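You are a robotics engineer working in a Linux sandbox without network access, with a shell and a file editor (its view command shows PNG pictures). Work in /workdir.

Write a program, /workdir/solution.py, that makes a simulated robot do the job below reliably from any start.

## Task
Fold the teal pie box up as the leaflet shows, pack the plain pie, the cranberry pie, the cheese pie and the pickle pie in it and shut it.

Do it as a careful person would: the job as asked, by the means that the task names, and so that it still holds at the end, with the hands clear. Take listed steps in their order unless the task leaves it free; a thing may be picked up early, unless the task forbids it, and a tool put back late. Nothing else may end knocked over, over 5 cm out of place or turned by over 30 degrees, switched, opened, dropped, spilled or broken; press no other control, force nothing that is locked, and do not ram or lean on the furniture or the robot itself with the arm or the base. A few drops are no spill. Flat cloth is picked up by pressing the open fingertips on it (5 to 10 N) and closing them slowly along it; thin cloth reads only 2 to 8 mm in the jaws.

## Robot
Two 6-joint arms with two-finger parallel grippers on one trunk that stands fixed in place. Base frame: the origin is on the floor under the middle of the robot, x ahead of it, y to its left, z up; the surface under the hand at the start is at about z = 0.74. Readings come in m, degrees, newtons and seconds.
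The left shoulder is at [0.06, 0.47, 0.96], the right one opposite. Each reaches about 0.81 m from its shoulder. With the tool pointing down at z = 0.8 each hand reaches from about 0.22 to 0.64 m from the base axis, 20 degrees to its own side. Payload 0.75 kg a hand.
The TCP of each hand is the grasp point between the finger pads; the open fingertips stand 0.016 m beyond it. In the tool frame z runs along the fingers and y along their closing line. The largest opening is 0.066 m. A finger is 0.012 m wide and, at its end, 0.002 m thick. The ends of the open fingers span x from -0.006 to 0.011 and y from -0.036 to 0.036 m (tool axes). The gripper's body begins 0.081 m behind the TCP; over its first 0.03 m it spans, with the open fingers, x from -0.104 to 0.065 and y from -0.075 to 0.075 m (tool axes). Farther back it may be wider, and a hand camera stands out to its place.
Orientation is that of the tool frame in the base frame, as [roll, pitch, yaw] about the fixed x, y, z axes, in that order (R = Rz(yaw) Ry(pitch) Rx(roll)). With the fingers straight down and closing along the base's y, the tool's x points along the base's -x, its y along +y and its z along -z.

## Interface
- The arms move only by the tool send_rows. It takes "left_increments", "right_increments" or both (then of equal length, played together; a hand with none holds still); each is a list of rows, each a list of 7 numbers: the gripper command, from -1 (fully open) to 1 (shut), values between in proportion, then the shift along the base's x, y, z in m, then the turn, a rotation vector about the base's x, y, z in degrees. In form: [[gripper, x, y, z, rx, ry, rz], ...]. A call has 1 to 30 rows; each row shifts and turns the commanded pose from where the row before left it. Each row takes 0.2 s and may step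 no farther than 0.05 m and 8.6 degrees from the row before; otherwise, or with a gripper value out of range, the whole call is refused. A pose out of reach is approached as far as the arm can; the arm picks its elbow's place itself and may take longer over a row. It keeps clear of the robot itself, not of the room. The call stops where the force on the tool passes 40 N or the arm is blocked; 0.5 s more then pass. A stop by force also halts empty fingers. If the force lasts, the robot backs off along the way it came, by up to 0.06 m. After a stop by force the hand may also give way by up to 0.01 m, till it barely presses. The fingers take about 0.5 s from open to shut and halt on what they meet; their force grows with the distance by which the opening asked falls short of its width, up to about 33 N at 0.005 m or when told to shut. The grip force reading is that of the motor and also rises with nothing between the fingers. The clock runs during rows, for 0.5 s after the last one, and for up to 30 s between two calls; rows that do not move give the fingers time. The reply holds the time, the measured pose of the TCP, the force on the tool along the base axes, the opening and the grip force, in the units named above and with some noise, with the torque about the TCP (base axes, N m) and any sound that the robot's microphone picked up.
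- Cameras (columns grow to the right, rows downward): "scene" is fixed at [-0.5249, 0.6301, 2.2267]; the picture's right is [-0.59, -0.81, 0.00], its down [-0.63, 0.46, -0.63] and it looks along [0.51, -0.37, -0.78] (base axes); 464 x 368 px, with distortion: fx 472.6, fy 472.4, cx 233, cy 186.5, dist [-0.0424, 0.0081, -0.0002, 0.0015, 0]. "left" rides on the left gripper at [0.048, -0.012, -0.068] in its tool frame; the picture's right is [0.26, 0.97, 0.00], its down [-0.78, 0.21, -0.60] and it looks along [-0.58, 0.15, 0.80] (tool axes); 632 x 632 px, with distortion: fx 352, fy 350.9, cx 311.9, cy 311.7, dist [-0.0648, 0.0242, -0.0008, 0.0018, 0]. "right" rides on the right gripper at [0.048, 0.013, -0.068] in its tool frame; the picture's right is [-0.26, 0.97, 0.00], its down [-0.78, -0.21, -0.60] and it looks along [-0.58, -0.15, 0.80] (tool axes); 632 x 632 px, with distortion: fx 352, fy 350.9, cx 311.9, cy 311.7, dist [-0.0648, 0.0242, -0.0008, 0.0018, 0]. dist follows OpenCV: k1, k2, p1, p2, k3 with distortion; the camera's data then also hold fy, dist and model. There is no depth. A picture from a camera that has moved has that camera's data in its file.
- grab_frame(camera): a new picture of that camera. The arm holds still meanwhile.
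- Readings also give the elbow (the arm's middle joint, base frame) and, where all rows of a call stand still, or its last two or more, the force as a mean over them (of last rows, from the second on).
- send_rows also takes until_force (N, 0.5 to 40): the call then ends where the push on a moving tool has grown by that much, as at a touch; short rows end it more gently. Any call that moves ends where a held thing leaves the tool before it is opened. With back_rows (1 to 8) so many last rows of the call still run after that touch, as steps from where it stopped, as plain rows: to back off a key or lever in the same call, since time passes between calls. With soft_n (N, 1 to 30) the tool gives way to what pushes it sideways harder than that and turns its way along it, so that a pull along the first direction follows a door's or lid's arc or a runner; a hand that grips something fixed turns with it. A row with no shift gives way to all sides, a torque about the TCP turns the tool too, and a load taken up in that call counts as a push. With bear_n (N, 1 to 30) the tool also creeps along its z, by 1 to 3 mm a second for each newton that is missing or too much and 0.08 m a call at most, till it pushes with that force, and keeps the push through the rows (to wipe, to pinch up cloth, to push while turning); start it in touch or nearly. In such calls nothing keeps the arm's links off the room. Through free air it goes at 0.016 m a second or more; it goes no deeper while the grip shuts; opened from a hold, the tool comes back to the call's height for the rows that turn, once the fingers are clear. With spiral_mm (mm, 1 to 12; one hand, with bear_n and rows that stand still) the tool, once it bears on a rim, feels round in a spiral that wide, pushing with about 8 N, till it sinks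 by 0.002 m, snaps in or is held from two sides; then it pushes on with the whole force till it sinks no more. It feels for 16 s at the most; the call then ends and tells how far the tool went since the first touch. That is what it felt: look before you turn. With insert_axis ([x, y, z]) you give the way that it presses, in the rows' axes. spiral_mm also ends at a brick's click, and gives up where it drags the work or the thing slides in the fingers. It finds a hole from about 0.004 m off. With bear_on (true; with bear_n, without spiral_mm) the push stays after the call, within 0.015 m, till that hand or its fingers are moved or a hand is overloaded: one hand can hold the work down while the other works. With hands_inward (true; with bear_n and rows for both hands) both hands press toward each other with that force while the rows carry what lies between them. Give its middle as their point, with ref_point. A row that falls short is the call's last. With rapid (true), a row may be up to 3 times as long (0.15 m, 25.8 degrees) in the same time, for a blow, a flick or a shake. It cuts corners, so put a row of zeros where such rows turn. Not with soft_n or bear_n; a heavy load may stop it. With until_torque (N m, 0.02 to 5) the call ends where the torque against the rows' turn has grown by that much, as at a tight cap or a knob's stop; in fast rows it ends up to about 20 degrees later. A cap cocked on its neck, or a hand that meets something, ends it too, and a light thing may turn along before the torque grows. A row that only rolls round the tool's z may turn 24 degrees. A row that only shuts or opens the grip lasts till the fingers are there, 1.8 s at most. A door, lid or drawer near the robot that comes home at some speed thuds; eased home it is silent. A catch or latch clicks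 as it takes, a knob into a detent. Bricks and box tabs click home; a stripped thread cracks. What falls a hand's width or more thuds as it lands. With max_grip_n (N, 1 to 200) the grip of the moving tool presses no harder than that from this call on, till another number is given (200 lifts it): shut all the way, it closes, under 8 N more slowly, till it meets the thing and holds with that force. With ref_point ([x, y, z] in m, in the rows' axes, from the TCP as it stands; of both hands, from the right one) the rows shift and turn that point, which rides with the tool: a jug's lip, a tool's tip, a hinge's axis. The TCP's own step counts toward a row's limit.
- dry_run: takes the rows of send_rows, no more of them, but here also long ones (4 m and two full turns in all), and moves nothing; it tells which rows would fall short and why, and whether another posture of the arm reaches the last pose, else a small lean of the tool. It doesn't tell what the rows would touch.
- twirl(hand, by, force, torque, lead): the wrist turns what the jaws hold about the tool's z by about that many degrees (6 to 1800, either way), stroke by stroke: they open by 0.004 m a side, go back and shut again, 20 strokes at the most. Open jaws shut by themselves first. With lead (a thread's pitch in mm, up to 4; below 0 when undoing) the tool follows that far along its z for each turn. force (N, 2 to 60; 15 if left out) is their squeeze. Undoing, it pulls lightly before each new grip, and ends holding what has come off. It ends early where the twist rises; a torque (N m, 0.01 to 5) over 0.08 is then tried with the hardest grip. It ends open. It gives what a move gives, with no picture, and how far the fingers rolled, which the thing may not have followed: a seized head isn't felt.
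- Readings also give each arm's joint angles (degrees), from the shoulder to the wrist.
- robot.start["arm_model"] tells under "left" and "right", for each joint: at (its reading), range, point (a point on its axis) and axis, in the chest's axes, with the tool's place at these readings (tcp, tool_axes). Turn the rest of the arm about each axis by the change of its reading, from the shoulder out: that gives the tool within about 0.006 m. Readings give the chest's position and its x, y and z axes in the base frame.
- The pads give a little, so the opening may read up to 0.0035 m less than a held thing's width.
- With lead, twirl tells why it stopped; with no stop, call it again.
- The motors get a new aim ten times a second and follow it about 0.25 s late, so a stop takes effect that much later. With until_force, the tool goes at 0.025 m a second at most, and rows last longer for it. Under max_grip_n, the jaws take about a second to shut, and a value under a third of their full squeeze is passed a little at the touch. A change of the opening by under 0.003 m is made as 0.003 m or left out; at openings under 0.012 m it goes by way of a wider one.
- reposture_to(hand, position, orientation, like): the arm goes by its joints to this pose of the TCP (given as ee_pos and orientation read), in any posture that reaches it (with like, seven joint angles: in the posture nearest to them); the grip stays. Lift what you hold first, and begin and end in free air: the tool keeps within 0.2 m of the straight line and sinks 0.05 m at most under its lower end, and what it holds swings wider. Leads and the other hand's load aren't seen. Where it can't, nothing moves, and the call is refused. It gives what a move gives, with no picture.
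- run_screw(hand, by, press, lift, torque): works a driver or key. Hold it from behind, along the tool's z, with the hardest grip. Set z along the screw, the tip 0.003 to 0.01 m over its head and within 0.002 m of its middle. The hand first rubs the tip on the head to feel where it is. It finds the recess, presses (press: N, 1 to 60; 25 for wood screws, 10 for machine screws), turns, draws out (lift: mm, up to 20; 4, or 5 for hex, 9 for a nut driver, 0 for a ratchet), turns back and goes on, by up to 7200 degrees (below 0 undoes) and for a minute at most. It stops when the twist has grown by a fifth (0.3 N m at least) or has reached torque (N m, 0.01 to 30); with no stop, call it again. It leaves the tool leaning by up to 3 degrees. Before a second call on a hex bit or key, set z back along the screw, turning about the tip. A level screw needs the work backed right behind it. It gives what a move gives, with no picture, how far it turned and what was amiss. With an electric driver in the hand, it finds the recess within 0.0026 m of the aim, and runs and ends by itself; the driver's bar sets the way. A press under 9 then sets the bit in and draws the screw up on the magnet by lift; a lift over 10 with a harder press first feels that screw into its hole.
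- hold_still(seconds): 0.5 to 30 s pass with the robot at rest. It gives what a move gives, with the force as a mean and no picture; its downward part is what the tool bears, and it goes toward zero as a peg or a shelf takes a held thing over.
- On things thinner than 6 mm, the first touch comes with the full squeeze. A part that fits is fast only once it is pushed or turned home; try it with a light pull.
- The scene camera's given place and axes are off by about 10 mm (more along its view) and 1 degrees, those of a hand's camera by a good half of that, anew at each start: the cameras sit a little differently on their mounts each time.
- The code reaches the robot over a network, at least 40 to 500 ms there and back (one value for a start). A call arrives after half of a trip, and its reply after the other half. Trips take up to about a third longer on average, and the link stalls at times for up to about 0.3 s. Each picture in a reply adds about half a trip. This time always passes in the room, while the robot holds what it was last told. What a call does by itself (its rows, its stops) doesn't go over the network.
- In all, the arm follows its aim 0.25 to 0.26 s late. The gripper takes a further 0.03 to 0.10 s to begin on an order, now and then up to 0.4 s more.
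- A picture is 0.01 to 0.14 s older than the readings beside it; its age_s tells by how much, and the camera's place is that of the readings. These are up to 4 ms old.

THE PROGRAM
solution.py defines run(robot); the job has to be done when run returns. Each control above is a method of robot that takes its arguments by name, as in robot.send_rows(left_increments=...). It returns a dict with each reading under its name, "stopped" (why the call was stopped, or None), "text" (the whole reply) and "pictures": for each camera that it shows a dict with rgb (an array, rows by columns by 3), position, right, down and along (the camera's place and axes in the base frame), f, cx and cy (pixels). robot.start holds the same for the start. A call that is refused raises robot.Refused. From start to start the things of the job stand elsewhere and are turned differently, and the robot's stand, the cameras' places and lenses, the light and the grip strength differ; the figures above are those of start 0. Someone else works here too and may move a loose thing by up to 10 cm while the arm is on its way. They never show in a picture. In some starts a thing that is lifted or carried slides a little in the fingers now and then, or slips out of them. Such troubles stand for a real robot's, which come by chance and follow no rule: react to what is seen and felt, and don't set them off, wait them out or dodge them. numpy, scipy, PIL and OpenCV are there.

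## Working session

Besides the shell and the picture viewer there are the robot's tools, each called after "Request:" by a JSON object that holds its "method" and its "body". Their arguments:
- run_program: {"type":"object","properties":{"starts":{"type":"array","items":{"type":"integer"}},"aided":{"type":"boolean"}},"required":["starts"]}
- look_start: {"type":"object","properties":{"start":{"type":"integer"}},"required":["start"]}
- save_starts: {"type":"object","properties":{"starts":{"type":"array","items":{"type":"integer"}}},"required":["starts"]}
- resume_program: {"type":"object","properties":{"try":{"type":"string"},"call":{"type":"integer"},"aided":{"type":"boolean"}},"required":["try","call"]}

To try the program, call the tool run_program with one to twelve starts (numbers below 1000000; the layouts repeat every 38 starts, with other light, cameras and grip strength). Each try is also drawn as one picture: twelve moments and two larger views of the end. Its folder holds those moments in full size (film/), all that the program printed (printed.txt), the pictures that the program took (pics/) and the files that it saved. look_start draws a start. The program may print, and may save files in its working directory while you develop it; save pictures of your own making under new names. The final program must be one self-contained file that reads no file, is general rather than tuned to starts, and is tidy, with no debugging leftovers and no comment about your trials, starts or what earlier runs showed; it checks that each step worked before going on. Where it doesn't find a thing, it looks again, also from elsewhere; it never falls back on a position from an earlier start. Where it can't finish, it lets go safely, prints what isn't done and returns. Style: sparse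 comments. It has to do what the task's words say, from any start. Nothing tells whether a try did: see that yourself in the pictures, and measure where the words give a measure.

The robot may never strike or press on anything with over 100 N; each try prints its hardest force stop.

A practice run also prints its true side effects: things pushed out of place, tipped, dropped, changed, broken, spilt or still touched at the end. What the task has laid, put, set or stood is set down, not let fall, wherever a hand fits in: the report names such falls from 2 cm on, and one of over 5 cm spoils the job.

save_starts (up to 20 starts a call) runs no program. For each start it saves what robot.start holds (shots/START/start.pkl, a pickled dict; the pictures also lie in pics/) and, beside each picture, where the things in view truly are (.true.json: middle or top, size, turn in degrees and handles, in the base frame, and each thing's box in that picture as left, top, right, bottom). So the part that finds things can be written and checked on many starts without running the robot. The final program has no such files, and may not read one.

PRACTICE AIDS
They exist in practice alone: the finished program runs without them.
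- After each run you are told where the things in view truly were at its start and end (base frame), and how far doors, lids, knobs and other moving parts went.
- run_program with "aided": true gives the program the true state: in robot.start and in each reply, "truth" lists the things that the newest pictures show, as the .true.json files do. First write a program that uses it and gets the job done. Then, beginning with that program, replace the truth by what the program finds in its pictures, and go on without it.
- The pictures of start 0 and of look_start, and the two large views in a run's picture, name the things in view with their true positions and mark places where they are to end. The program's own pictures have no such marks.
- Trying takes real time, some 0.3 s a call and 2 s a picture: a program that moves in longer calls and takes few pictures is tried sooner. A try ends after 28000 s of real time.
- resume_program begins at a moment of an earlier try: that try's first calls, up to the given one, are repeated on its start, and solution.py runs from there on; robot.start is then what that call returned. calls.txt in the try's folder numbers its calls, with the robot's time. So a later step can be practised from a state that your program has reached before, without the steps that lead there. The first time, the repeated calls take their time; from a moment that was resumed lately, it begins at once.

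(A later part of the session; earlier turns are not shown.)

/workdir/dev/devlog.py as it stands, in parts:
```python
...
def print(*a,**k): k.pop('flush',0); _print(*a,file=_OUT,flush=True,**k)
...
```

```bash
cd /workdir && cat src/50_survey.py; cat dev/exp/util.py dev/p.py dev/off.py
```

```text
# ---------------------------------------------------------------- getting about

PARK = vec(0, -25, 108, 0, 80, 0)
ORIENTATIONS = np.array([aim(slant(heading, tilt), vec(cos(spin), sin(spin), 0)) for tilt in range(0, 57, 7)
                         for heading in np.linspace(0, 360, 1 + int(45 * sin(tilt)), endpoint=False)
                         for spin in range(0, 360, 12)])
SIGHT = unit(vec(-0.3, 0, 0.95))  # the middle of what a hand's camera sees past its fingers, in the tool frame


class Cell(Rig):
    """The arms and what they know of the room."""

    def __init__(self, robot):
        super().__init__(robot)
        self.random = np.random.default_rng(0)
        self.box, self.things, self.pies, self.table_edge = None, [], {}, 0.0

    @property
    def fixtures(self):
        return [PLATFORM] + self.things + [pie_block(top) for top in self.pies.values()]

    def other(self, hand):
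        return HANDS[hand == "left"]

    def clearance(self, hand, Q, opening=None, blocks=None, partner=None, table=True):
        """For each set of joint readings, the least gap to the room, the carton and the other arm."""
        arm, mate = self[hand], self[self.other(hand)]
        Q = np.atleast_2d(Q)
        opening = arm.grip if opening is None else opening
        P, radius = body(hand, Q + arm.error_at(Q[len(Q) // 2]), opening)
        blocks = self.fixtures + panel_blocks(self.box) if blocks is None else blocks
        q = mate.aimed if partner is None else partner
        others, other_radius = body(mate.hand, q + mate.error_at(q), mate.grip)
        gap = np.minimum(gap_to_blocks(P[:, 2:], radius[2:], blocks), P[:, 2:, 2] - radius[2:] - table * TABLE).min(1)
        return np.min([gap, gap_between(P, radius, others[0], other_radius).min(1) - 15, gap_to_self(hand, Q, opening)], 0)

    def route(self, hand, goal, margin=25.0):
        """Stations in joint space that lead to the goal in free air."""
        start = self[hand].aimed
        ends = self.clearance(hand, [start, goal])
        tcp = chains(hand, [start, goal])[:, 6, :3, 3]

        def free(a, b):
            Q = np.linspace(a, b, int(np.abs(b - a).max() / 1.5) + 3)
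            away = np.linalg.norm(chains(hand, Q)[:, 6, None, :3, 3] - tcp, axis=-1)
            need = np.minimum(margin, (ends - 2 + 0.15 * away).min(1))
            return all((self.clearance(hand, Q[k::3]) >= need[k::3]).all() for k in range(3))

        if free(start, goal):
            return [goal]
        arm = self[hand]
        trees = [[(start, [start])], [(goal, [goal])]]
        for attempt in range(400):
            grown, rest = trees[attempt % 2], trees[1 - attempt % 2]
            q, path = grown[self.random.integers(len(grown))]
            lift = self.random.normal([0, 0, 50], [20, 20, 30] if attempt < 40 else 50)
            if attempt < 12 or self.random.random() < 0.6:
                new = arm.joints_for(pose(lift) @ arm.pose_at(q) @ pose(-Z * self.random.uniform(0, 60)), q)
            else:
                new = q + (PARK - q) * self.random.random(6) * 0.6
            if joint_margin(new) < min(1, joint_margin(q)) or not free(q, new):
                continue
            grown.append((new, path + [new]))
            for q, tail in sorted(rest, key=lambda node: np.abs(node[0] - new).max())[:2]:
                if free(new, q):
                    path = (path + [new] + tail[::-1])[::-1 if attempt % 2 else 1]
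                    stations, i = [], 0
                    while i < len(path) - 1:
                        i = next((j for j in range(len(path) - 1, i + 1, -1) if free(path[i], path[j])), i + 1)
                        stations.append(path[i])
                    return stations
        raise Astray(f"no free way for the {hand} arm")

    def home_in(self, hand, within=2.5, **options):
        """In free air: closes what gap is left to the hand's goal."""
        arm = self[hand]
        goal = arm.aimed
        for _ in range(3):
            if np.linalg.norm(arm.lag) < within:
                break
            arm.recount()
            self.play({hand: self.swing(hand, [goal])}, **options)

    def go(self, hand, goal, grip=None, margin=25.0):
        self.play({hand: self.swing(hand, self.route(hand, goal, margin), grip)})
        self.home_in(hand)

    def park(self, hand):
        self.go(hand, PARK)

    def vantages(self, hand, target, distance, cost, count=1, margin=35.0):
        """Joint angles from which the hand's camera sees a point, best first by cost(lines of sight) and by the way there."""
        arm, mate, R = self[hand], self[self.other(hand)], ORIENTATIONS
        sights = R @ SIGHT
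        eyes = target - sights * distance
        Q = inverses(hand, poses(eyes - R @ arm.mount[:3, 3], R)) - arm.errors[:6]
        costs = cost(sights) + (np.abs(Q - arm.aimed) * [1.3, 1.3, 1, 0.7, 0.8, 0.5]).max(1) / 100
        order = np.argsort(costs)
        order = order[(ease(Q) > 8)[order]]
        others, radius = body(mate.hand, mate.aimed, mate.grip)
        found = []
        for chunk in np.array_split(order, len(order) // 60 + 1)[:25]:
            if len(chunk) == 0 or len(found) >= count:
                break
            line = eyes[chunk, None] + sights[chunk, None] * np.linspace(0, distance - 40, 8)[:, None]
            free = (self.clearance(hand, Q[chunk], MAX_OPEN) > margin) & (gap_between(line, 0, others[0], radius).min(1) > 15)
            for i in chunk[free]:
                if all(sights[i] @ sights[j] < 0.95 for j in found):
                    found.append(i)
        return list(Q[found[:count]])

    def look_at(self, hand, target, distance, sight=-Z):
        """A picture of a point, seen as nearly along a line of sight as the arm can; None if it cannot."""
        for q in self.vantages(hand, target, distance, lambda sights: 12 * (1 - sights @ unit(sight))):
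            self.go(hand, q, MAX_OPEN)
            return self.look(hand)
        return None

    def viewpoints(self, hand, count):
        """Joint angles from which the hand's camera sees the blank, chosen to tell the most about the arm's errors."""
        arm, options = self[hand], []
        outward = atan(*(self.box.T[:3, 3] - SHOULDER[hand])[1::-1])
        for _ in range(4000):
            spin = self.random.uniform(-180, 180)
            R = aim(slant(outward + self.random.normal(0, 70), self.random.uniform(0, 55)), vec(cos(spin), sin(spin), 0))
            sight = R @ SIGHT
            target = self.box.at(self.random.uniform(-50, 50), self.random.uniform(-90, 130), 0)
            T = pose(target - sight * self.random.uniform(190, 330) - R @ arm.mount[:3, 3], R)
            q = inverse(hand, T)
            if sight[2] < -0.6 and joint_margin(q) > 8 and abs(q[5]) < 140 and abs(q[3]) < 80 and q[4] > 20:
                options.append(q)
            if len(options) >= 150:
                break
        options = np.array(options).reshape(-1, 6)
        options = list(options[self.clearance(hand, options, partner=PARK) > 55])
        effects = []
        for q in options:
            J = np.radians(jacobian(hand, q)) / vec(1, 1, 1, 0.004, 0.004, 0.004)[:, None]
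            effects.append(np.c_[J, J[:, 1:5] * gravity_torque(hand, q)])
        cov, chosen = np.diag(ARM_SD ** 2), []
        for _ in range(count):
            gains = [cov @ E.T @ np.linalg.solve(E @ cov @ E.T + np.eye(6), E @ cov) for E in effects]
            weights = sum(E[:3].T @ E[:3] for E in effects)
            best = int(np.argmax([np.trace(G @ weights) * all(q is not p for p in chosen) for G, q in zip(gains, options)]))
            cov = cov - gains[best]
            chosen.append(options[best])
        tour = [arm.aimed]
        while chosen:
            tour.append(chosen.pop(int(np.argmin([np.abs(q - tour[-1]).max() for q in chosen]))))
        return tour[1:]

    def calibrate(self):
        """Finds the blank and, from pictures of it, the errors of both arms. False if it was not made out well enough."""
        first = {name: self.look(name) for name in ("scene", *HANDS)}
        guess = blank_guesses(sum(table_map(v) for v in first.values()), np.arange(-180, 180, 4.0), 1)[0]
        self.box = Carton(*guess[1:])
        self.things = [block(np.eye(4), (500, -700, 0), (900, 700, 1000))]
        sightings, mounts = [], {}
        for hand in HANDS:
            views = [first[hand]]
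            for q in self.viewpoints(hand, 6):
                self.go(hand, q, MAX_OPEN, margin=45)
                views.append(self.look(hand))
                seen = sight_blank(views[-1], self.box.yaw + np.arange(-12, 13, 4.0))
                if seen:
                    relative, _, info = seen
                    sightings.append((hand, self[hand].joints, relative, info["cov"][-6:, -6:]))
            mounts[hand] = fit_mount(hand, views)
            self.go(hand, PARK, margin=45)
        if any(sum(s[0] == hand for s in sightings) < 4 for hand in HANDS):
            return False
        arms, self.box, misses = solve_arms(sightings, mounts, self.box)
        for hand, (errors, mount) in arms.items():
            self[hand].errors, self[hand].mount = errors, mounted(hand, mount)
        self.table_edge = self.box.outline()[:, 0].min()
        return (misses > 12).sum() <= 1

    def seek_leaflet(self):
        """The leaflet's stand as obstacles; a wall behind the blank if it is not made out."""
        views = [self.look("scene")]
        views[0].T = fit_carton(views, self.box, (12.0, 1.2), (0.01, 0.01), reaches=(16, 10, 6, 4, 3, 3))[1][0]
        for hand in HANDS:
            target = self.box.T[:3, 3] + vec(250, 0, 120)
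            views += filter(None, [self.look_at(hand, target, 420, vec(1, -SHOULDER[hand][1] / 2000, -0.9))])
            self.park(hand)
            foot = find_leaflet(views)
            if foot is not None:
                return leaflet_blocks(foot)
        return leaflet_blocks(pose((self.box.outline()[:, 0].max() + 10, self.box.T[1, 3], TABLE)))

    def seek_pies(self, kinds, spots):
        """Looks round the spots until it has found the pies of the given kinds. False if it does not."""
        others = [top for kind, top in self.pies.items() if kind not in kinds]
        for spot in spots:
            hand = min(HANDS, key=lambda h: np.linalg.norm(SHOULDER[h] - spot) + 150 * (h == "left"))
            self.park(self.other(hand))
            for distance in (350, 280):
                view = self.look_at(hand, spot, distance)
                found = [f for f in find_pies(view, spot) if all(np.linalg.norm(f[0] - top) > 25 for top in others)] if view else []
                if not found:
                    break
                spot = np.mean([top for top, _ in found], 0)
            if len(found) >= len(kinds):
                pairs = linear_sum_assignment([[unlike[PIES.index(kind)] for _, unlike in found] for kind in kinds])
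                self.pies |= {kinds[i]: found[j][0] for i, j in zip(*pairs)}
                return True
        return False

    def survey(self):
        if not (self.calibrate() or self.calibrate()):
            raise Trouble("the blank was not found")
        self.things = self.seek_leaflet()
        if not self.seek_pies(PIES, [vec(x, y, PIE_TOP) for y in (-260, -420, -100, 450, 150) for x in (400, 280, 520)]):
            raise Trouble("the pies were not found")
        self.things.append(tray_block(np.array(list(self.pies.values()))))
import time as _t, traceback as _tb
def lagof(c,h): return inv(c.box.T)[:3,:3]@c[h].lag
I=lambda v:np.round(v).astype(int).tolist()
def desc(c,plan):
    if plan is None: return print('no plan')
    s=plan.stops(c.box); T=inv(c.box.T)@s[1].T; Q=c.joints_along(plan.hand,s); hold=plan.hold
    print(f'PLAN {plan.cost:.2f} {plan.hand[0]}{plan.finger:+d} at {I(T[:3,3])} z {I(T[:3,2]*100)} y {I(T[:3,1]*100)} ease {-1 if Q is None else ease(Q).min():.0f}', '' if hold is None else f'hold {I(hold[:2,3])}')
def truths(c):
    t=c.robot.truth; return {k:t[n]['now'] for k,n in TNAME.items() if n in t and t[n]['n']==c.robot.n}
class Dev(Job):
    verbose=False
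    def say(c,*a): print(c.robot.n,*a,flush=True)
    def inspect(c,hand,doubts,least=1):
        n=c.robot.n; c.robot.tag=('inspect',doubts)
        try: super().inspect(hand,doubts,least)
        finally: c.robot.tag=None
        t=truths(c); a=c.box.angles
        c.say('SEE',hand[0],I(c.box.T[:2,3]),round(c.box.yaw),' '.join(f'{k}={a[k]:.0f}/{t.get(k,np.nan):.0f}'+'!'*int(abs(a[k]-t.get(k,a[k]))>4.5) for k in CREASES if k in doubts or abs(a[k]-t.get(k,a[k]))>4.5),'||',tangles(c,doubts))
    def observe(c,hand,view=None):
        T=c.box.T; c.robot.tag=('observe',)
        try: super().observe(hand,view)
        finally: c.robot.tag=None
        d=inv(T)@c.box.T
        if np.linalg.norm(d[:2,3])>4 or abs(d[1,0])>0.035: c.say('  moved',hand[0],d[:2,3],round(atan(d[1,0],d[0,0]),1),tangles(c))
    def pause(c,s):
        if s:
            h=next((h for h in HANDS if h in c.holding),None) or 'left'; w=c.other(h); c.look('scene'); c.say('  peak',tangles(c),'lag',lagof(c,w))
        super().pause(s)
    def drive(c,hand,stops,**k):
        ok=super().drive(hand,stops,**k)
        if not ok or k.get('follow'): c.look('scene'); c.say('  drive',ok,'lag',lagof(c,hand),tangles(c))
        return ok
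    def take_up(c,plan): print(c.robot.n,end=' '); desc(c,plan); super().take_up(plan)
    def recover(c,doubts): c.say('RECOVER',_tb.format_exc().splitlines()[-1][:150]); super().recover(doubts)
    def slide_box(c,T,n): c.say('SLIDE',n,'to',I(T[:2,3]),round(atan(T[1,0],T[0,0]))); return super().slide_box(T,n)
    def work(c,what,*a):
        c.say('==',what); super().work(what,*a)
    def carry(c,plan,kind,slot):
        p=lambda:I(np.array(c.robot.truth[kind+' pie']['centre'])*1000) if kind+' pie' in c.robot.truth else None
        c.say('CARRY',kind,I(c.pies[kind]),p())
        try: super().carry(plan,kind,slot)
        except Astray as e: c.say('  astray',e); raise
def tr(c,cam,tag=''):
    c.look(cam); print(c.robot.n,tag,'||',tangles(c))
def job(robot,first=0,last=99):
    t0=_t.time(); c=begin(robot,Dev)
    for i,(name,step) in enumerate(c.steps()):
        if first<=i<=last:
            try: step()
            except Exception as e:
                c.say('FAILED',name,repr(e)); 
                if not isinstance(e,Trouble): print(*_tb.format_exc().splitlines()[-7:-1],sep='\n')
                break
            ckpt(c,f's{i}')
    else: c.say('DONE')
    c.withdraw(); c.look('scene'); _LAST.clear(); c.say('END',tangles(c),f'real {_t.time()-t0:.0f}')
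    return c
"""p.py RUN [START] [FROM [TO]] : compact log"""
import sys,glob,re,os
a=sys.argv[1:]+['*','0','99999'][len(sys.argv)-2:]
for d in sorted(glob.glob(f'/workdir/runs/{int(a[0]):03d}_start{a[1]}')):
    print('####',os.path.basename(d)); seen={}; last=''
    for l in open(d+'/dev.txt'):
        l=l.rstrip(); m=re.match(r'(\d+) ',l)
        if re.search('CKPT|stops so far|^ +[~^]+$',l): continue
        def f(m):
            k,v=m[1],m[2]; e,t=(float(x) for x in v.split('/')); o=seen.get(k); seen[k]=(e,t)
            return '' if o and abs(o[0]-e)<5 and abs(o[1]-t)<5 else m[0]
        if ' SEE ' in l: l=re.sub(r' ([a-z]+[+-]?)=(-?\d+/-?\d+)!',f,l)
        if m and not int(a[2])<=int(m[1])<=int(a[3]): continue
        l=re.sub(r'  +',' ',l).replace(', ',',').replace('. ',' ').replace('.]',']').replace('[ ','[').replace('<run_path>.','')
        l=re.sub(r'\(the readings.*|; the commanded.*| \|\| *$| ease \d+','',l); l=re.sub(r'(lag )\[(.*?)\]',lambda m:'lag '+','.join(str(round(float(x))) for x in m[2].split()),l)
        if 'PLAN' in l and not os.environ.get('V'): l=re.sub(r' z \[.*?\] y \[.*?\]','',l)
        if l.split(' ',1)[-1]!=last: print(l[:160])
        last=l.split(' ',1)[-1]
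"""offline planning test: loads a checkpoint without a robot"""
exec(open('/workdir/dev/lib.py').read())
import base64,time
_p=print
def offline(ck):
    global RESUME,print
    r,name=ck.split(':'); d=_g.glob(f'/workdir/runs/{r if "_" in r else "%03d_"%int(r)}*')[0]
    if name.isdigit():
        L=open(d+'/log.pkl','rb')
        while (e:=pickle.load(L))['n']!=int(name): pass
        b=e['note']['state']
    else: b=open(d+f'/ck_{name}.pkl','rb').read()
    RESUME=base64.b64encode(b).decode(); os.chdir('/tmp')
    exec(open('/workdir/dev/devlog.py').read(),globals()); exec(open('/workdir/dev/exp/util.py').read(),globals()); print=_p
    class R: start=dict(pickle.load(open(f'/workdir/shots/27/start.pkl','rb')),clock=0); Refused=Exception
    c=begin(R(),Dev); c.last_views={h:View(R.start['pictures'][h]) for h in HANDS}; return c
```

```bash
cd /workdir && cat dev/calls.py dev/devlog.py; python3 dev/p.py 59 33
```

```text
"""calls.py RUN START FROM TO : tips in the believed box frame, goal-tip lag and force"""
exec(open('/workdir/dev/lib.py').read())
np.set_printoptions(precision=0,suppress=True)
d=f'/workdir/runs/{int(sys.argv[1]):03d}_start{sys.argv[2]}'; a,b=int(sys.argv[3]),int(sys.argv[4]); hands=sys.argv[5:] or HANDS
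f=open(d+'/log.pkl','rb'); I=lambda v:' '.join(f'{x:.0f}' for x in v)
while True:
    try: e=pickle.load(f)
    except EOFError: break
    if e['n']>b: break
    if e['n']<a or 'left_ee_pos' not in e['reply']: continue
    st=pickle.loads(e['note']['state']); B=inv(st['box'][0]); out=[]
    for h in hands:
        A=Arm(h,e['reply']); j=A.joints,A.opening,A.force; A.__dict__.update(st['arms'][h]); A.joints,A.opening,A.force=j
        if np.abs(A.aimed-PARK).max()>1: out.append(f"{h[0]} tip {I(apply(B,A.tip(A.finger)))} o{A.opening:.0f} xz{A.T[2,0]*100:.0f},{A.T[2,1]*100:.0f} lag {I(B[:3,:3]@A.lag)} push {I(B[:3,:3]@A.push)} F {I(B[:3,:3]@A.force)}")
    print(e["n"]," | ".join(out),(e["reply"]["stopped"] or "")[:60])
import pickle as _pk, base64 as _b64
np.set_printoptions(precision=1, suppress=True, linewidth=200)
_OUT=open('dev.txt','a'); _print=print
def print(*a,**k): k.pop('flush',0); _print(*a,file=_OUT,flush=True,**k)
class Logged:
    def __init__(s, robot):
        s.robot, s.start, s.Refused, s.f, s.n, s.truth, s.note, s.tag = robot, robot.start, robot.Refused, open('log.pkl', 'wb'), 0, {}, None, None
        s.put('start', {}, robot.start)
    def put(s, name, kw, r):
        for t in r.get('truth', []) or []: s.truth[t['name'].replace('teal pie box ', '')] = dict(t, n=s.n)
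        r = dict(r); r['pictures'] = {k: dict(c, rgb=cv2.imencode('.png', c['rgb'], [cv2.IMWRITE_PNG_COMPRESSION,1])[1].ravel()) for k, c in r.get('pictures', {}).items()}
        _pk.dump(dict(name=name, kw=kw, reply=r, n=s.n, tag=s.tag, note=s.note() if s.note else None), s.f); s.f.flush()
    def __getattr__(s, name):
        def call(**kw):
            r = getattr(s.robot, name)(**kw); s.n += 1; s.put(name, kw, r)
            for l in r["text"].splitlines():
                if "out of reach" in l or not l.startswith(("left","right","clock","chest","taken","truth","stops so far")) and "stops so far" not in l: print(s.n,"!",l[:150])
            return r
        return call
def _state(c):
    d={k:v for k,v in c.__dict__.items() if k not in ('robot','arms','box','last_views')}
    d['arms']={h:dict(c[h].__dict__) for h in HANDS}; d['box']=None if c.box is None else (c.box.T,dict(c.box.angles)); d['n']=c.robot.n; d['truth']=c.robot.truth
    return d
def ckpt(c,name):
    _pk.dump(_state(c),open(f'ck_{name}.pkl','wb')); print(c.robot.n,'CKPT',name)
def begin(robot,cls=None):
    robot=Logged(robot); c=(cls or Cell)(robot)
    if RESUME:
        d=_pk.loads(_b64.b64decode(RESUME)); robot.n=d.pop('n'); robot.truth=d.pop('truth')
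        for h,a in d.pop('arms').items(): c[h].__dict__.update(a)
        if 'left_ee_pos' in robot.start:
            if robot.start.get('clock',0)>0: [c[h].update(robot.start) for h in HANDS]
        T,ang=d.pop('box'); c.box=Carton(0,0,0,ang); c.box.T=T; d.pop('verbose',0); d.pop('fixtures',0); c.__dict__.update(d); [c.look(h) for h in HANDS if hasattr(robot.robot,'grab_frame')]
    robot.note=lambda:dict(state=_pk.dumps(_state(c)),box=None if c.box is None else (c.box.T.copy(),dict(c.box.angles)),**{h:dict(errors=c[h].errors,mount=c[h].mount,aimed=c[h].aimed,command=c[h].command) for h in HANDS})
    return c
TNAME={'side-':'left side','side+':'right side','fear-':'left front ear','fear+':'right front ear','bear-':'left back ear','bear+':'right back ear','front':'front wall','ridge':'wall top','inner':'inner wall','back':'back wall','lid':'lid','wing-':'left lid wing','wing+':'right lid wing','flap':'lid flap'}
_LAST={}
def tangles(c,skip=()):
    """only what changed"""
    t=c.robot.truth; n=c.robot.n
    b=t.get('teal pie box'); now={k:round(t[v]['now']) for k,v in TNAME.items() if v in t and t[v]['n']==n}
    if b and b['n']==n: now['box']=f"{b['centre'][0]*1000:.0f},{b['centre'][1]*1000:.0f},{b['yaw']:.0f}{'/%d'%b['tilt'] if b['tilt'] else ''}"
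    out=' '.join(f'{k}={v}' for k,v in now.items() if _LAST.get(k,0)!=v and k not in skip); _LAST.update(now); return out
FING={}
def show(c,tag,cam=None):
    if cam: c.look(cam)
    s=' | '.join(f"{h[0]} tip {apply(inv(c.box.T),c[h].tip(FING.get(h,0)))} lag {inv(c.box.T)[:3,:3]@apply(c[h].goal-c[h].T,Z*TIP_Z)} F {inv(c.box.T)[:3,:3]@c[h].force}" for h in HANDS if np.abs(c[h].aimed-PARK).max()>1)
    print(c.robot.n,tag,s,'||',tangles(c) if cam else '')
#### 059_start33
44 == the side+ wall is not up
44 SLIDE 2 to [340,60] 24
57 SEE l [358,104] -2 || box=354,103,-2
57 SLIDE 2 to [340,60] 24
69 SEE l [354,92] 4 || box=351,91,4
69 PLAN 2.40 l-1 at [119,114,21] hold [-30,63]
86 drive True lag 2,0,-2 side+=32 bear+=30 box=350,90,5
89 SEE l [353,91] 5 side+=12/12 fear+=1/nan bear+=11/12
89 PLAN 1.71 l-1 at [121,66,25] hold [-42,48]
113 peak side+=154 fear-=1 fear+=-54 bear+=-54 box=347,86,5 lag -9,-1,-10
120 SEE l [349,88] 5 side+=96/96 fear+=-45/-44 bear+=-41/-42 || box=346,86,5
120 == the side- wall is not up
120 SLIDE 2 to [400,120] 24
134 SEE l [374,104] 12 || box=371,103,12
134 SLIDE 2 to [400,120] 24
145 SEE l [385,115] 16 || box=382,113,16
145 PLAN 1.98 r-1 at [-119,-114,21] hold [1,-87]
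161 drive True lag -8,4,-5 side-=40 fear-=23 front=6 back=-2 box=384,115,14/6
165 SEE r [389,115] 15 fear+=0/-44! bear+=-0/-42! side-=19/18 fear-=10/9 bear-=0/0 || front=0 back=0 box=383,116,14
165 PLAN 2.65 r-1 at [-117,-65,23] hold [42,0]
187 peak side-=151 fear-=-42 bear-=-42 inner=1 box=384,116,15 lag 5,-3,-3
191 SEE r [391,116] 15 side-=95/96 fear-=-44/-43 bear-=-41/-43 || box=385,117,15
191 == the fear+ ear is not in
191 SLIDE 2 to [355,60] 0
203 SEE l [373,77] 5 || side-=95 inner=0 box=369,76,5
203 PLAN 1.40 r+1 at [76,-136,33] hold [2,94]
211 peak lag 1,-3,-2
220 SEE r [372,77] 5 fear+=-47/-44
220 SLIDE 2 to [340,60] 0
233 SEE l [353,64] 2 || box=348,63,2
233 PLAN 1.26 r+1 at [109,-106,37] hold [2,94]
242 peak side+=92 fear+=133 lag -4,3,0
246 SEE r [354,64] 2 fear+=80/80 || side+=90
246 == the fear- ear is not in
246 PLAN 1.08 r-1 at [-108,-105,37] hold [2,94]
251 peak side-=92 fear-=131 lag 0,0,0
258 SEE r [352,66] 2 fear-=78/78 || side-=87
258 == the front wall is not locked
258 PLAN 0.87 r-1 at [3,-175,22] hold [-2,30]
277 drive True lag 13,-15,-1
288 SEE r [353,64] 2 front=-0/0 ridge=0/-0 inner=0/0 bear-=0/-43!
288 PLAN 0.68 r-1 at [3,-175,22] hold [-2,30]
301 drive True lag 13,-16,-1 ridge=16 inner=-1
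310 SEE r [353,65] 2 front=0/-0 ridge=9/16! inner=5/-1!
310 PLAN 0.76 r-1 at [7,-173,25] hold [2,33]
331 peak side-=84 side+=86 fear-=89 front=86 ridge=29 inner=6 box=347,63,2 lag 1,-4,-3
339 SEE r [353,66] 2 front=48/48 inner=10/2! || fear-=82 fear+=83 box=347,64,2
339 PLAN 0.84 r+1 at [3,-178,66] hold [3,55]
358 ! stopped in row 2 (right hand): the held thing left the tool
377 SEE r [355,65] 2 front=87/90 ridge=86/70! inner=105/107 fear-=85/90! || side-=90 side+=90 fear-=90 box=349,62,2
377 == the bear+ ear is not in
377 PLAN 0.95 l-1 at [79,132,34] hold [0,-26]
386 peak inner=106 lag -1,0,2
395 SEE l [354,63] 2 bear+=-44/-42
395 PLAN 0.67 l-1 at [110,112,35] hold [0,-26]
400 peak side+=91 bear+=138 inner=105 box=349,61,2 lag -3,-1,-2
404 SEE l [353,62] 2 bear+=81/82 || side+=90 front=89
404 == the bear- ear is not in
404 PLAN 1.50 l+1 at [-81,139,33] hold [0,-26]
409 peak front=77 ridge=56 inner=70 lag 2,3,-1
413 SEE l [353,62] 2 front=87/77! ridge=86/56! inner=105/70! bear-=-42/-43 || box=348,61,2
413 SLIDE 2 to [355,40] -8
426 SEE l [361,42] -4 front=86/41! inner=105/63! fear+=81/87! || side-=91 side+=91 fear-=87 fear+=87 front=41 ridge=57 inner=63 box=355,41,-5
426 PLAN 1.64 l+1 at [-109,107,34] hold [0,-26]
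430 moved r [-0.4 9.2] -0.3
432 moved l [-1.2 -8.8] 0.3
435 peak bear-=142 lag 2,2,0
439 SEE l [360,42] -4 bear-=83/84 || side-=87 fear-=83 box=355,41,-4
439 == the back wall is not up
439 PLAN 0.79 l+1 at [3,337,23] hold [0,-6]
443 moved r [0.2 7.7] -0.4
445 moved l [-3.6 -6.7] 0.1
456 drive True lag 4,15,2 box=355,40,-4
463 SEE l [358,43] -4 back=1/0 lid=-1/0 flap=-0/-0 || box=354,40,-4
463 PLAN 0.46 l+1 at [3,337,23] hold [0,-6]
476 drive True lag 4,15,1
483 SEE l [358,42] -4 back=1/0 lid=-1/-0 flap=0/-0
483 PLAN 0.46 l+1 at [3,337,23] hold [0,-6]
496 drive True lag 1,13,-2 box=354,41,-4
504 SEE l [358,42] -4 back=1/0 lid=-1/-0 flap=0/-0 || box=354,40,-4
504 PLAN 0.46 l+1 at [3,337,23] hold [0,-6]
517 drive True lag 3,12,4 box=354,41,-4
526 SEE l [358,42] -4 back=1/0 lid=-1/-0 flap=-1/-0
526 PLAN 0.46 l+1 at [3,337,22] hold [0,-6]
541 drive True lag 3,14,3 box=354,42,-4
548 SEE l [358,44] -4 back=1/0 lid=-1/nan flap=-0/nan
548 PLAN 0.46 l+1 at [3,337,23] hold [0,-6]
564 drive True lag 4,14,2 box=355,43,-4
572 SEE l [358,45] -4 back=1/0 lid=-1/nan flap=-0/nan
572 FAILED raising the back wall Trouble('the back wall is not up')
577 END box=357,46,-4 real 2038
```

```bash
cd /workdir && for s in 27 2 11 12; do python3 dev/p.py 59 $s | awk '/front wall is not locked/{f=1} /bear. ear is not in/{if(f)exit} f' ; echo; done
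```

```text
180 == the front wall is not locked
180 PLAN 0.94 r-1 at [4,-175,22] hold [3,27]
186 moved r [-4 -1.4] -0.0
197 drive True lag 12,-13,-1 box=414,47,-8
204 SEE r [414,47] -7 front=-1/-0 ridge=0/0 inner=0/0 bear+=0/-26! bear-=-0/-43!
204 PLAN 0.74 r-1 at [4,-175,20] hold [3,27]
217 drive True lag 13,-15,0 front=1 ridge=1 inner=1 box=413,47,-8
224 SEE r [414,47] -7 front=-1/1 ridge=1/1 inner=1/1
224 PLAN 0.67 r-1 at [4,-175,22] hold [3,27]
237 drive True lag 5,-8,3 front=19 ridge=53 inner=13
244 SEE r [413,49] -7 front=5/4 ridge=10/24! inner=12/0! || box=413,48,-8
244 PLAN 0.83 r-1 at [7,-170,37] hold [0,33]
264 peak side-=87 side+=83 fear-=89 fear+=89 front=84 ridge=38 inner=5 lag 1,-3,-2
272 SEE r [414,48] -7 front=48/47 inner=17/2! || fear-=84 fear+=80
272 PLAN 0.90 r-1 at [-3,-174,69] hold [1,56]
294 ! stopped in row 2 (right hand): the held thing left the tool
300 ! heard: click,click
310 SEE r [413,49] -8 front=90/89 ridge=96/81! inner=93/98! fear+=82/90! fear-=83/90! || side-=90 side+=90 fear-=90 fear+=90

247 == the front wall is not locked
247 PLAN 1.13 r-1 at [3,-175,21] hold [4,28]
265 drive True lag 11,-12,-2 box=412,55,-11
272 SEE r [414,58] -11 front=-0/0 ridge=-0/-0 inner=-0/0 bear-=-0/-32!
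272 PLAN 1.07 r-1 at [3,-175,21] hold [4,28]
285 drive True lag 12,-13,-2 ridge=18 inner=-1
292 SEE r [414,58] -11 front=2/0 ridge=2/18! inner=12/-1!
292 PLAN 1.07 r-1 at [6,-172,26] hold [-1,33]
310 peak side+=88 fear-=89 fear+=89 front=84 ridge=33 inner=6 box=413,54,-11 lag 2,-2,-1
318 SEE r [415,58] -10 front=48/47 inner=19/2! || fear-=82 fear+=85 box=412,54,-11
318 PLAN 0.94 r-1 at [-3,-177,67] hold [0,56]
339 ! stopped in row 2 (right hand): the held thing left the tool
356 SEE r [413,59] -10 front=91/90 ridge=92/70! inner=98/107! fear-=80/90! || side-=90 side+=90 fear-=90 fear+=90 box=413,55,-10

246 == the front wall is not locked
246 PLAN 0.89 r-1 at [3,-175,23] hold [2,34]
262 drive False lag 20,-24,-1 ridge=18 inner=-1
268 SEE r [361,138] 9 front=2/0 ridge=13/18! inner=3/-1 || box=363,138,8
268 PLAN 0.90 r-1 at [2,-173,28] hold [3,31]
286 peak side+=84 fear-=89 fear+=89 front=85 ridge=33 inner=6 lag 1,-4,-3
295 SEE r [361,138] 9 front=48/47 inner=7/2! || fear-=84 fear+=81 box=364,138,8
295 SLIDE 2 to [370,60] 8
308 SEE l [369,76] 6 || fear+=80 front=43 ridge=19 inner=1 box=371,76,6
308 PLAN 0.96 r+1 at [3,-183,60] hold [2,52]
328 ! stopped in row 2 (right hand): the held thing left the tool
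340 SEE r [372,74] 8 front=52/52 ridge=72/56! inner=10/27! fear+=80/88! || side-=90 side+=90 fear-=87 fear+=88 box=375,73,6
340 PLAN 0.98 r-1 at [-3,-127,79] hold [5,52]
364 SEE r [373,73] 8 front=52/52 || box=376,73,7
364 PLAN 0.69 r-1 at [-3,-127,79] hold [5,52]
397 SEE r [371,73] 8 front=90/90 ridge=97/70! inner=93/107! || fear+=90 box=376,73,6

335 == the front wall is not locked
335 PLAN 0.81 r-1 at [3,-175,23] hold [2,27]
348 drive False lag 15,-27,-1
358 SEE r [388,42] 10 front=0/0 ridge=-1/-0 inner=-1/-0 || box=383,44,11
358 PLAN 0.70 r-1 at [3,-175,20] hold [2,27]
371 drive True lag 1,-11,-3 front=2 ridge=73 inner=13
378 SEE r [389,42] 10 front=5/1 ridge=19/36! inner=11/-0! bear-=0/-19!
378 PLAN 0.73 r-1 at [2,-167,44] hold [2,35]
396 peak side+=87 fear-=85 fear+=87 front=70 ridge=65 inner=7 box=384,44,11 lag 1,-2,-3
404 SEE r [390,40] 10 front=33/31 inner=17/1! || fear-=83 fear+=82
404 PLAN 0.47 r-1 at [2,-140,82] hold [2,35]
417 peak side+=86 fear-=93 fear+=89 front=88 ridge=49 inner=3 lag 2,-3,0
427 SEE r [390,40] 10 front=49/49 ridge=32/36 inner=5/2 || fear-=83 fear+=84
427 PLAN 0.89 r+1 at [3,-162,76] hold [2,55]
447 ! stopped in row 2 (right hand): the held thing left the tool
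462 SEE r [389,42] 10 front=88/90 ridge=84/70! inner=22/108! || side-=90 side+=91 box=382,45,11
462 PLAN 1.03 r+1 at [3,-87,61] hold [1,56]
486 ! stopped in row 2 (left hand): the force on the tool passed its limit at 40 N 
486 RECOVER Astray: stopped in row 2 (left hand): the force on the tool passed its limit at 40 N 
498 SEE l [388,41] 10 front=57/52! ridge=91/57! inner=24/62! fear-=79/86! || side-=89 fear-=86 fear+=88 box=381,47,11
498 PLAN 0.93 r+1 at [3,-106,65] hold [5,53]
517 SEE r [389,41] 10 front=54/52 ridge=73/53! inner=42/63! || box=382,46,11
517 PLAN 1.02 r+1 at [3,-110,67] hold [1,56]
536 SEE r [389,42] 11 front=53/52
536 PLAN 0.64 r+1 at [3,-110,66] hold [1,56]
549 SEE r [390,43] 11 front=54/52 ridge=80/58! inner=38/63! || fear-=87 box=383,47,12
549 FAILED locking the front wall Trouble('the front wall is not locked')
555 END box=383,48,12 real 1847
```

```bash
cd /workdir && python3 dev/calls.py 59 27 275 305 right; echo; python3 dev/calls.py 59 2 320 350 right
```

```text
275 r tip -47 -178 143 o66 xz-8,35 lag 1 -1 -1 push 0 0 0 F -1 -1 -0 
276 r tip 4 -151 113 o42 xz-24,-27 lag 0 -0 2 push 0 0 0 F -1 -1 1 
277 r tip -0 -149 102 o42 xz-0,-37 lag 0 0 2 push 0 0 0 F -1 -2 0 
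279 r tip -1 -149 103 o42 xz-1,-37 lag 1 1 1 push 0 0 0 F -1 -2 -2 
281 r tip 1 -147 63 o42 xz-0,-37 lag -1 -1 -1 push 0 0 0 F 0 1 2 
282 r tip 0 -140 65 o42 xz-0,-37 lag -0 -0 -1 push 0 0 0 F -4 -4 1 
283 r tip 1 -116 75 o42 xz-0,-37 lag -1 -1 -1 push -0 1 0 F -4 -6 2 
284 r tip 1 -94 79 o42 xz0,-38 lag -1 -1 -0 push 0 2 0 F -3 -6 1 
285 r tip 1 -73 75 o42 xz0,-38 lag -1 -1 0 push -0 3 -1 F -4 -7 1 
286 r tip 1 -66 69 o42 xz-0,-37 lag -1 0 1 push 0 4 -6 F -1 -8 4 
287 r tip 1 -62 63 o42 xz-0,-37 lag -1 1 2 push -0 3 -6 F -3 -7 4 
288 r tip 1 -59 57 o42 xz-1,-37 lag -1 2 4 push -0 2 -6 F -3 -7 5 
289 r tip 1 -58 50 o42 xz-0,-36 lag -1 3 4 push -0 1 -6 F -3 -6 5 
290 r tip 1 -58 45 o42 xz-1,-36 lag -1 3 3 push 0 -0 -6 F -3 -5 7 
291 r tip 1 -57 39 o42 xz-0,-32 lag -1 3 3 push 0 0 -6 F -4 -7 6 
292 r tip 1 -57 36 o39 xz0,-28 lag -1 1 0 push 0 0 -6 F -4 -6 8 
293 r tip 1 -58 32 o36 xz-0,-22 lag -1 -1 -2 push 0 0 -5 F -3 -5 7 
294 r tip 1 -61 30 o31 xz-0,-17 lag -1 -1 -4 push 0 0 -5 F -0 -2 2 stopped in row 2 (right hand): the held thing left the tool;
295 r tip 1 -62 25 o31 xz0,-17 lag -1 -1 1 push 0 0 -5 F 2 3 6 
296 r tip 1 -65 22 o28 xz1,-11 lag -1 -1 -0 push 0 0 -4 F -3 -4 6 
297 r tip 1 -66 11 o26 xz1,-1 lag -1 -1 -2 push 0 0 0 F -4 -9 6 
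298 r tip 1 -71 11 o21 xz1,-1 lag -1 -3 -1 push 0 0 0 F 4 6 -4 
299 r tip 1 -82 12 o10 xz1,-0 lag -1 -1 -0 push 0 0 0 F -2 -2 -2 stopped in row 2 (right hand): the held thing left the tool;
300 r tip 0 -83 12 o9 xz-0,-0 lag -0 -0 -0 push 0 0 0 F -2 -4 2 
301 r tip 0 -77 60 o24 xz-1,0 lag -0 1 5 push 0 0 0 F 1 2 -4 
302 r tip 84 -78 142 o66 xz-42,-21 lag -0 2 3 push 0 0 0 F -9 -7 -0 
303 r tip 85 -76 140 o66 xz-42,-21 lag -1 -0 6 push 0 0 0 F 5 5 1 
304 r tip 82 -77 150 o66 xz-42,-21 lag 2 1 -5 push 0 0 0 F 11 10 0 
305 r tip 85 -73 149 o66 xz-42,-23 lag -1 -3 -3 push 0 0 0 F 1 2 0 

320 r tip 22 -231 92 o66 xz26,71 lag 2 0 -0 push 0 0 0 F 1 0 -1 
321 r tip 22 -231 92 o66 xz26,71 lag 1 0 -0 push 0 0 0 F 1 1 -2 
322 r tip 9 -162 98 o42 xz-19,-33 lag 1 0 -1 push 0 0 0 F 4 5 -1 
323 r tip 0 -152 102 o42 xz1,-37 lag -0 1 -0 push 0 0 0 F 4 5 -3 
325 r tip -1 -151 103 o42 xz1,-38 lag 1 0 -1 push 0 0 0 F 1 1 -0 
327 r tip 1 -152 61 o42 xz1,-37 lag -1 1 -1 push 0 0 0 F 1 2 2 
328 r tip 0 -146 62 o42 xz1,-37 lag -0 1 0 push 0 0 0 F -3 -5 3 
329 r tip 0 -120 74 o42 xz0,-37 lag -0 -0 0 push 0 1 0 F -3 -6 -0 
330 r tip -0 -98 79 o42 xz0,-37 lag 0 0 -1 push -0 2 0 F -3 -7 0 
331 r tip -0 -77 77 o42 xz0,-37 lag 0 -0 -0 push -0 3 -1 F -3 -8 -0 
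332 r tip -0 -70 71 o42 xz-0,-37 lag 0 1 1 push -0 5 -5 F -2 -7 5 
333 r tip -0 -66 66 o42 xz0,-37 lag 0 2 2 push 0 4 -6 F -2 -7 4 
334 r tip -0 -62 58 o42 xz0,-36 lag 0 3 4 push -0 2 -6 F -3 -9 5 
335 r tip -0 -61 52 o42 xz0,-36 lag 0 5 4 push 0 1 -6 F -4 -8 6 
336 r tip 0 -58 46 o42 xz-0,-36 lag -0 4 4 push 0 -0 -6 F -2 -6 4 
337 r tip 0 -58 40 o42 xz0,-34 lag -0 4 3 push 0 0 -6 F -3 -7 6 
338 r tip 0 -58 36 o39 xz0,-28 lag -0 1 1 push 0 0 -6 F -4 -6 7 
339 r tip 0 -59 32 o37 xz0,-23 lag -0 1 -1 push 0 0 -5 F 1 1 2 stopped in row 2 (right hand): the held thing left the tool;
340 r tip 0 -59 28 o36 xz0,-23 lag -0 1 3 push 0 0 -5 F -1 -4 6 
341 r tip 0 -62 24 o33 xz0,-17 lag -0 0 2 push 0 0 -5 F -3 -5 7 
342 r tip -0 -66 21 o29 xz0,-12 lag 0 0 0 push 0 0 -4 F 2 2 2 stopped in row 2 (right hand): the held thing left the tool;
343 r tip 0 -67 20 o27 xz-0,-10 lag -0 1 2 push 0 0 -4 F -3 -6 5 
344 r tip 2 -67 11 o28 xz0,-1 lag -2 0 -2 push 0 0 0 F -4 -8 7 
345 r tip 2 -73 11 o21 xz0,-1 lag -2 -0 -1 push 0 0 0 F 2 5 -5 
346 r tip 2 -82 12 o12 xz0,-1 lag -2 -0 0 push 0 0 0 F 3 7 -3 
347 r tip 1 -79 62 o24 xz-0,1 lag -1 3 3 push 0 0 0 F -0 0 -4 
348 r tip 72 -78 151 o66 xz-29,-49 lag 0 2 4 push 0 0 0 F -6 -6 -0 
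349 r tip 73 -76 157 o66 xz-28,-50 lag -1 -0 -2 push 0 0 0 F -0 0 -2 
```

```bash
cd /workdir && python3 dev/calls.py 59 33 352 368 right; echo; python3 dev/calls.py 59 33 444 458 left; cat dev/lib.py; cat shots/27/pics/000_scene.true.json | python3 -c "
import json,sys
for t in json.load(sys.stdin): print(t)" | cut -c1-330 | head -30
```

```text
352 r tip -2 -63 68 o42 xz-0,37 lag 2 -1 1 push -0 4 -6 F -2 -6 4 
353 r tip -2 -59 62 o42 xz-0,37 lag 2 -1 2 push -0 3 -6 F -4 -6 4 
354 r tip -2 -58 56 o42 xz0,37 lag 2 1 2 push -0 1 -6 F -3 -6 5 
355 r tip -2 -56 48 o42 xz0,37 lag 2 2 3 push 0 0 -6 F -2 -5 6 
356 r tip -1 -56 42 o42 xz-0,35 lag 1 2 2 push 0 0 -6 F -3 -5 5 
357 r tip -1 -55 36 o40 xz-1,29 lag 1 -0 1 push 0 0 -6 F -3 -4 5 
358 r tip -2 -59 31 o36 xz0,24 lag 2 0 1 push 0 0 -5 F 1 0 2 stopped in row 2 (right hand): the held thing left the tool;
359 r tip -1 -60 29 o35 xz0,23 lag 1 1 2 push 0 0 -5 F -3 -5 6 
360 r tip -1 -62 24 o32 xz0,17 lag 1 0 2 push 0 0 -5 F -0 0 1 stopped in row 2 (right hand): the held thing left the tool;
361 r tip -0 -62 24 o32 xz-0,17 lag 0 0 2 push 0 0 -5 F 0 -0 0 
362 r tip -0 -67 22 o27 xz0,11 lag 0 0 -0 push 0 0 -4 F 2 3 3 stopped in row 2 (right hand): the held thing left the tool;
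363 r tip 0 -68 20 o26 xz-0,11 lag -0 1 2 push 0 0 -4 F 1 -0 8 
364 r tip 2 -67 10 o27 xz-0,1 lag -2 1 -1 push 0 0 0 F -6 -7 6 
365 r tip 1 -72 10 o22 xz-1,1 lag -1 -1 -0 push 0 0 0 F 7 9 -4 
366 r tip 2 -83 11 o11 xz-1,1 lag -1 0 1 push 0 0 0 F 6 9 -4 
367 r tip 1 -77 63 o24 xz0,0 lag -1 1 2 push 0 0 0 F 1 0 -2 
368 r tip -58 -38 147 o66 xz-13,-20 lag -0 1 2 push 0 0 0 F 1 2 -3 

444 l tip -7 350 35 o44 xz21,-30 lag 0 -1 -1 push 0 0 0 F -1 -1 -1 
446 l tip -7 353 2 o44 xz21,-30 lag 3 -0 0 push 0 0 -3 F -2 2 8 
447 l tip -7 353 2 o45 xz22,-29 lag 3 -6 -0 push -0 -1 -2 F -5 6 10 
448 l tip -7 345 2 o45 xz21,-30 lag 2 1 -0 push -0 -8 -2 F -1 11 12 
449 l tip -7 325 31 o44 xz21,-31 lag 2 20 -2 push 0 -8 -1 F 1 1 -4 
450 l tip -7 313 54 o44 xz21,-31 lag 2 17 -1 push 0 -8 -1 F -0 1 -4 
451 l tip -7 306 77 o44 xz21,-32 lag 2 18 -0 push -0 -8 -2 F 1 -1 -4 
452 l tip -7 296 101 o44 xz21,-32 lag 3 18 -1 push -0 -8 -3 F 0 -0 -3 
453 l tip -8 286 120 o44 xz21,-31 lag 3 18 -0 push -0 -7 -4 F 1 -1 -3 
454 l tip -8 278 131 o44 xz21,-31 lag 3 17 1 push -0 -7 -4 F 1 -1 -3 
455 l tip -9 271 141 o44 xz21,-31 lag 4 15 2 push 0 -7 -5 F 0 -1 -3 
457 l tip -3 313 163 o44 xz20,-30 lag -1 -1 0 push 0 0 0 F 1 -0 -3 
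458 l tip 23 363 82 o66 xz-1,-83 lag -1 -1 0 push 0 0 0 F -4 -2 1 
import glob as _g, pickle, json, sys, os
for _f in sorted(_g.glob('/workdir/src/*.py')): exec(compile(open(_f).read(),_f,'exec'))
np.set_printoptions(precision=2,suppress=True,linewidth=170)
def lastrun(k=-1): return sorted(_g.glob('/workdir/runs/*'),key=lambda s:int(os.path.basename(s).split('_')[0]))[k]
def rundir(n): return _g.glob(f'/workdir/runs/{int(n):03d}_*')[0]
def loadlog(d):
    out=[]
    with open(d+'/log.pkl','rb') as f:
        while True:
            try: out.append(pickle.load(f))
            except EOFError: break
    for e in out:
        for c in e['reply'].get('pictures',{}).values():
            if c['rgb'].ndim==1: c['rgb']=cv2.imdecode(c['rgb'],1)
    return out
def truth_of(s):
    T={}
    for cam in ['left','scene','right']:
        for t in json.load(open(f'/workdir/shots/{s}/pics/000_{cam}.true.json'))['things']: T[t['name']]=t
    return T
def rd(r,h): return pose(np.array(r[h+'_ee_pos'])*1000,Rotation.from_euler('xyz',r[h+'_orientation'],degrees=True).as_matrix())
def draw(view,carton,T=None,tag=''):
    T=view.T if T is None else T
    im=view.rgb[...,::-1].copy(); P,u,n,o,free=visible_edges(view,T,np.array(list(carton.frames().values())))
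    for a,f in zip(u,free): cv2.circle(im,tuple(np.round(a*8).astype(int)),8,(0,0,255) if f else (0,255,255),-1,cv2.LINE_AA,3)
    im[view.hidden>0]=im[view.hidden>0]*0.7+[50,0,0]
    cv2.putText(im,str(tag),(5,im.shape[0]-10),0,0.8,(0,255,255),2)
    return im
def montage(ims,cols,w,name='m'):
    ims=[cv2.resize(i,(w,int(w*i.shape[0]/i.shape[1])),interpolation=cv2.INTER_AREA if w<i.shape[1] else cv2.INTER_CUBIC) for i in ims]
    H=max(i.shape[0] for i in ims); ims=[np.pad(i,((0,H-i.shape[0]),(0,0),(0,0))) for i in ims]
    while len(ims)%cols: ims.append(np.zeros_like(ims[0]))
    cv2.imwrite(f'/workdir/view/{name}.png',np.vstack([np.hstack(ims[i:i+cols]) for i in range(0,len(ims),cols)]))
TP=np.load('/workdir/dev/truepose.npy')*[1000,1000,180/np.pi]
TNAME={'side-':'left side','side+':'right side','fear-':'left front ear','fear+':'right front ear','bear-':'left back ear','bear+':'right back ear','front':'front wall','ridge':'wall top','inner':'inner wall','back':'back wall','lid':'lid','wing-':'left lid wing','wing+':'right lid wing','flap':'lid flap'}
def views_of(run,which=None):
    """(n, camera, view with the model's pose, truth dict so far, note)"""
    last,truth=None,{}
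    for e in loadlog(rundir(run) if not isinstance(run,str) else run):
        r=e['reply']
        for t in r.get('truth',[]) or []: truth[t['name'].replace('teal pie box ','')]=dict(t,n=e['n'])
        if 'left_ee_pos' in r: last=r
        if e['name']=='grab_frame' and (which is None or e['n'] in which):
            h=e['kw']['camera']; v=View(r['pictures'][h])
            if h in HANDS: A=Arm(h,last); A.errors=e['note'][h]['errors']; v.T=A.T@e['note'][h]['mount']; v.arm=A
            for g in HANDS:
                A=Arm(g,last); A.errors=e['note'][g]['errors']; A.cover(v,g==h)
            yield e['n'],h,v,dict(truth),e['note']
def tang(truth): return {k:truth[n]['now'] for k,n in TNAME.items() if n in truth}
time_s
things
```

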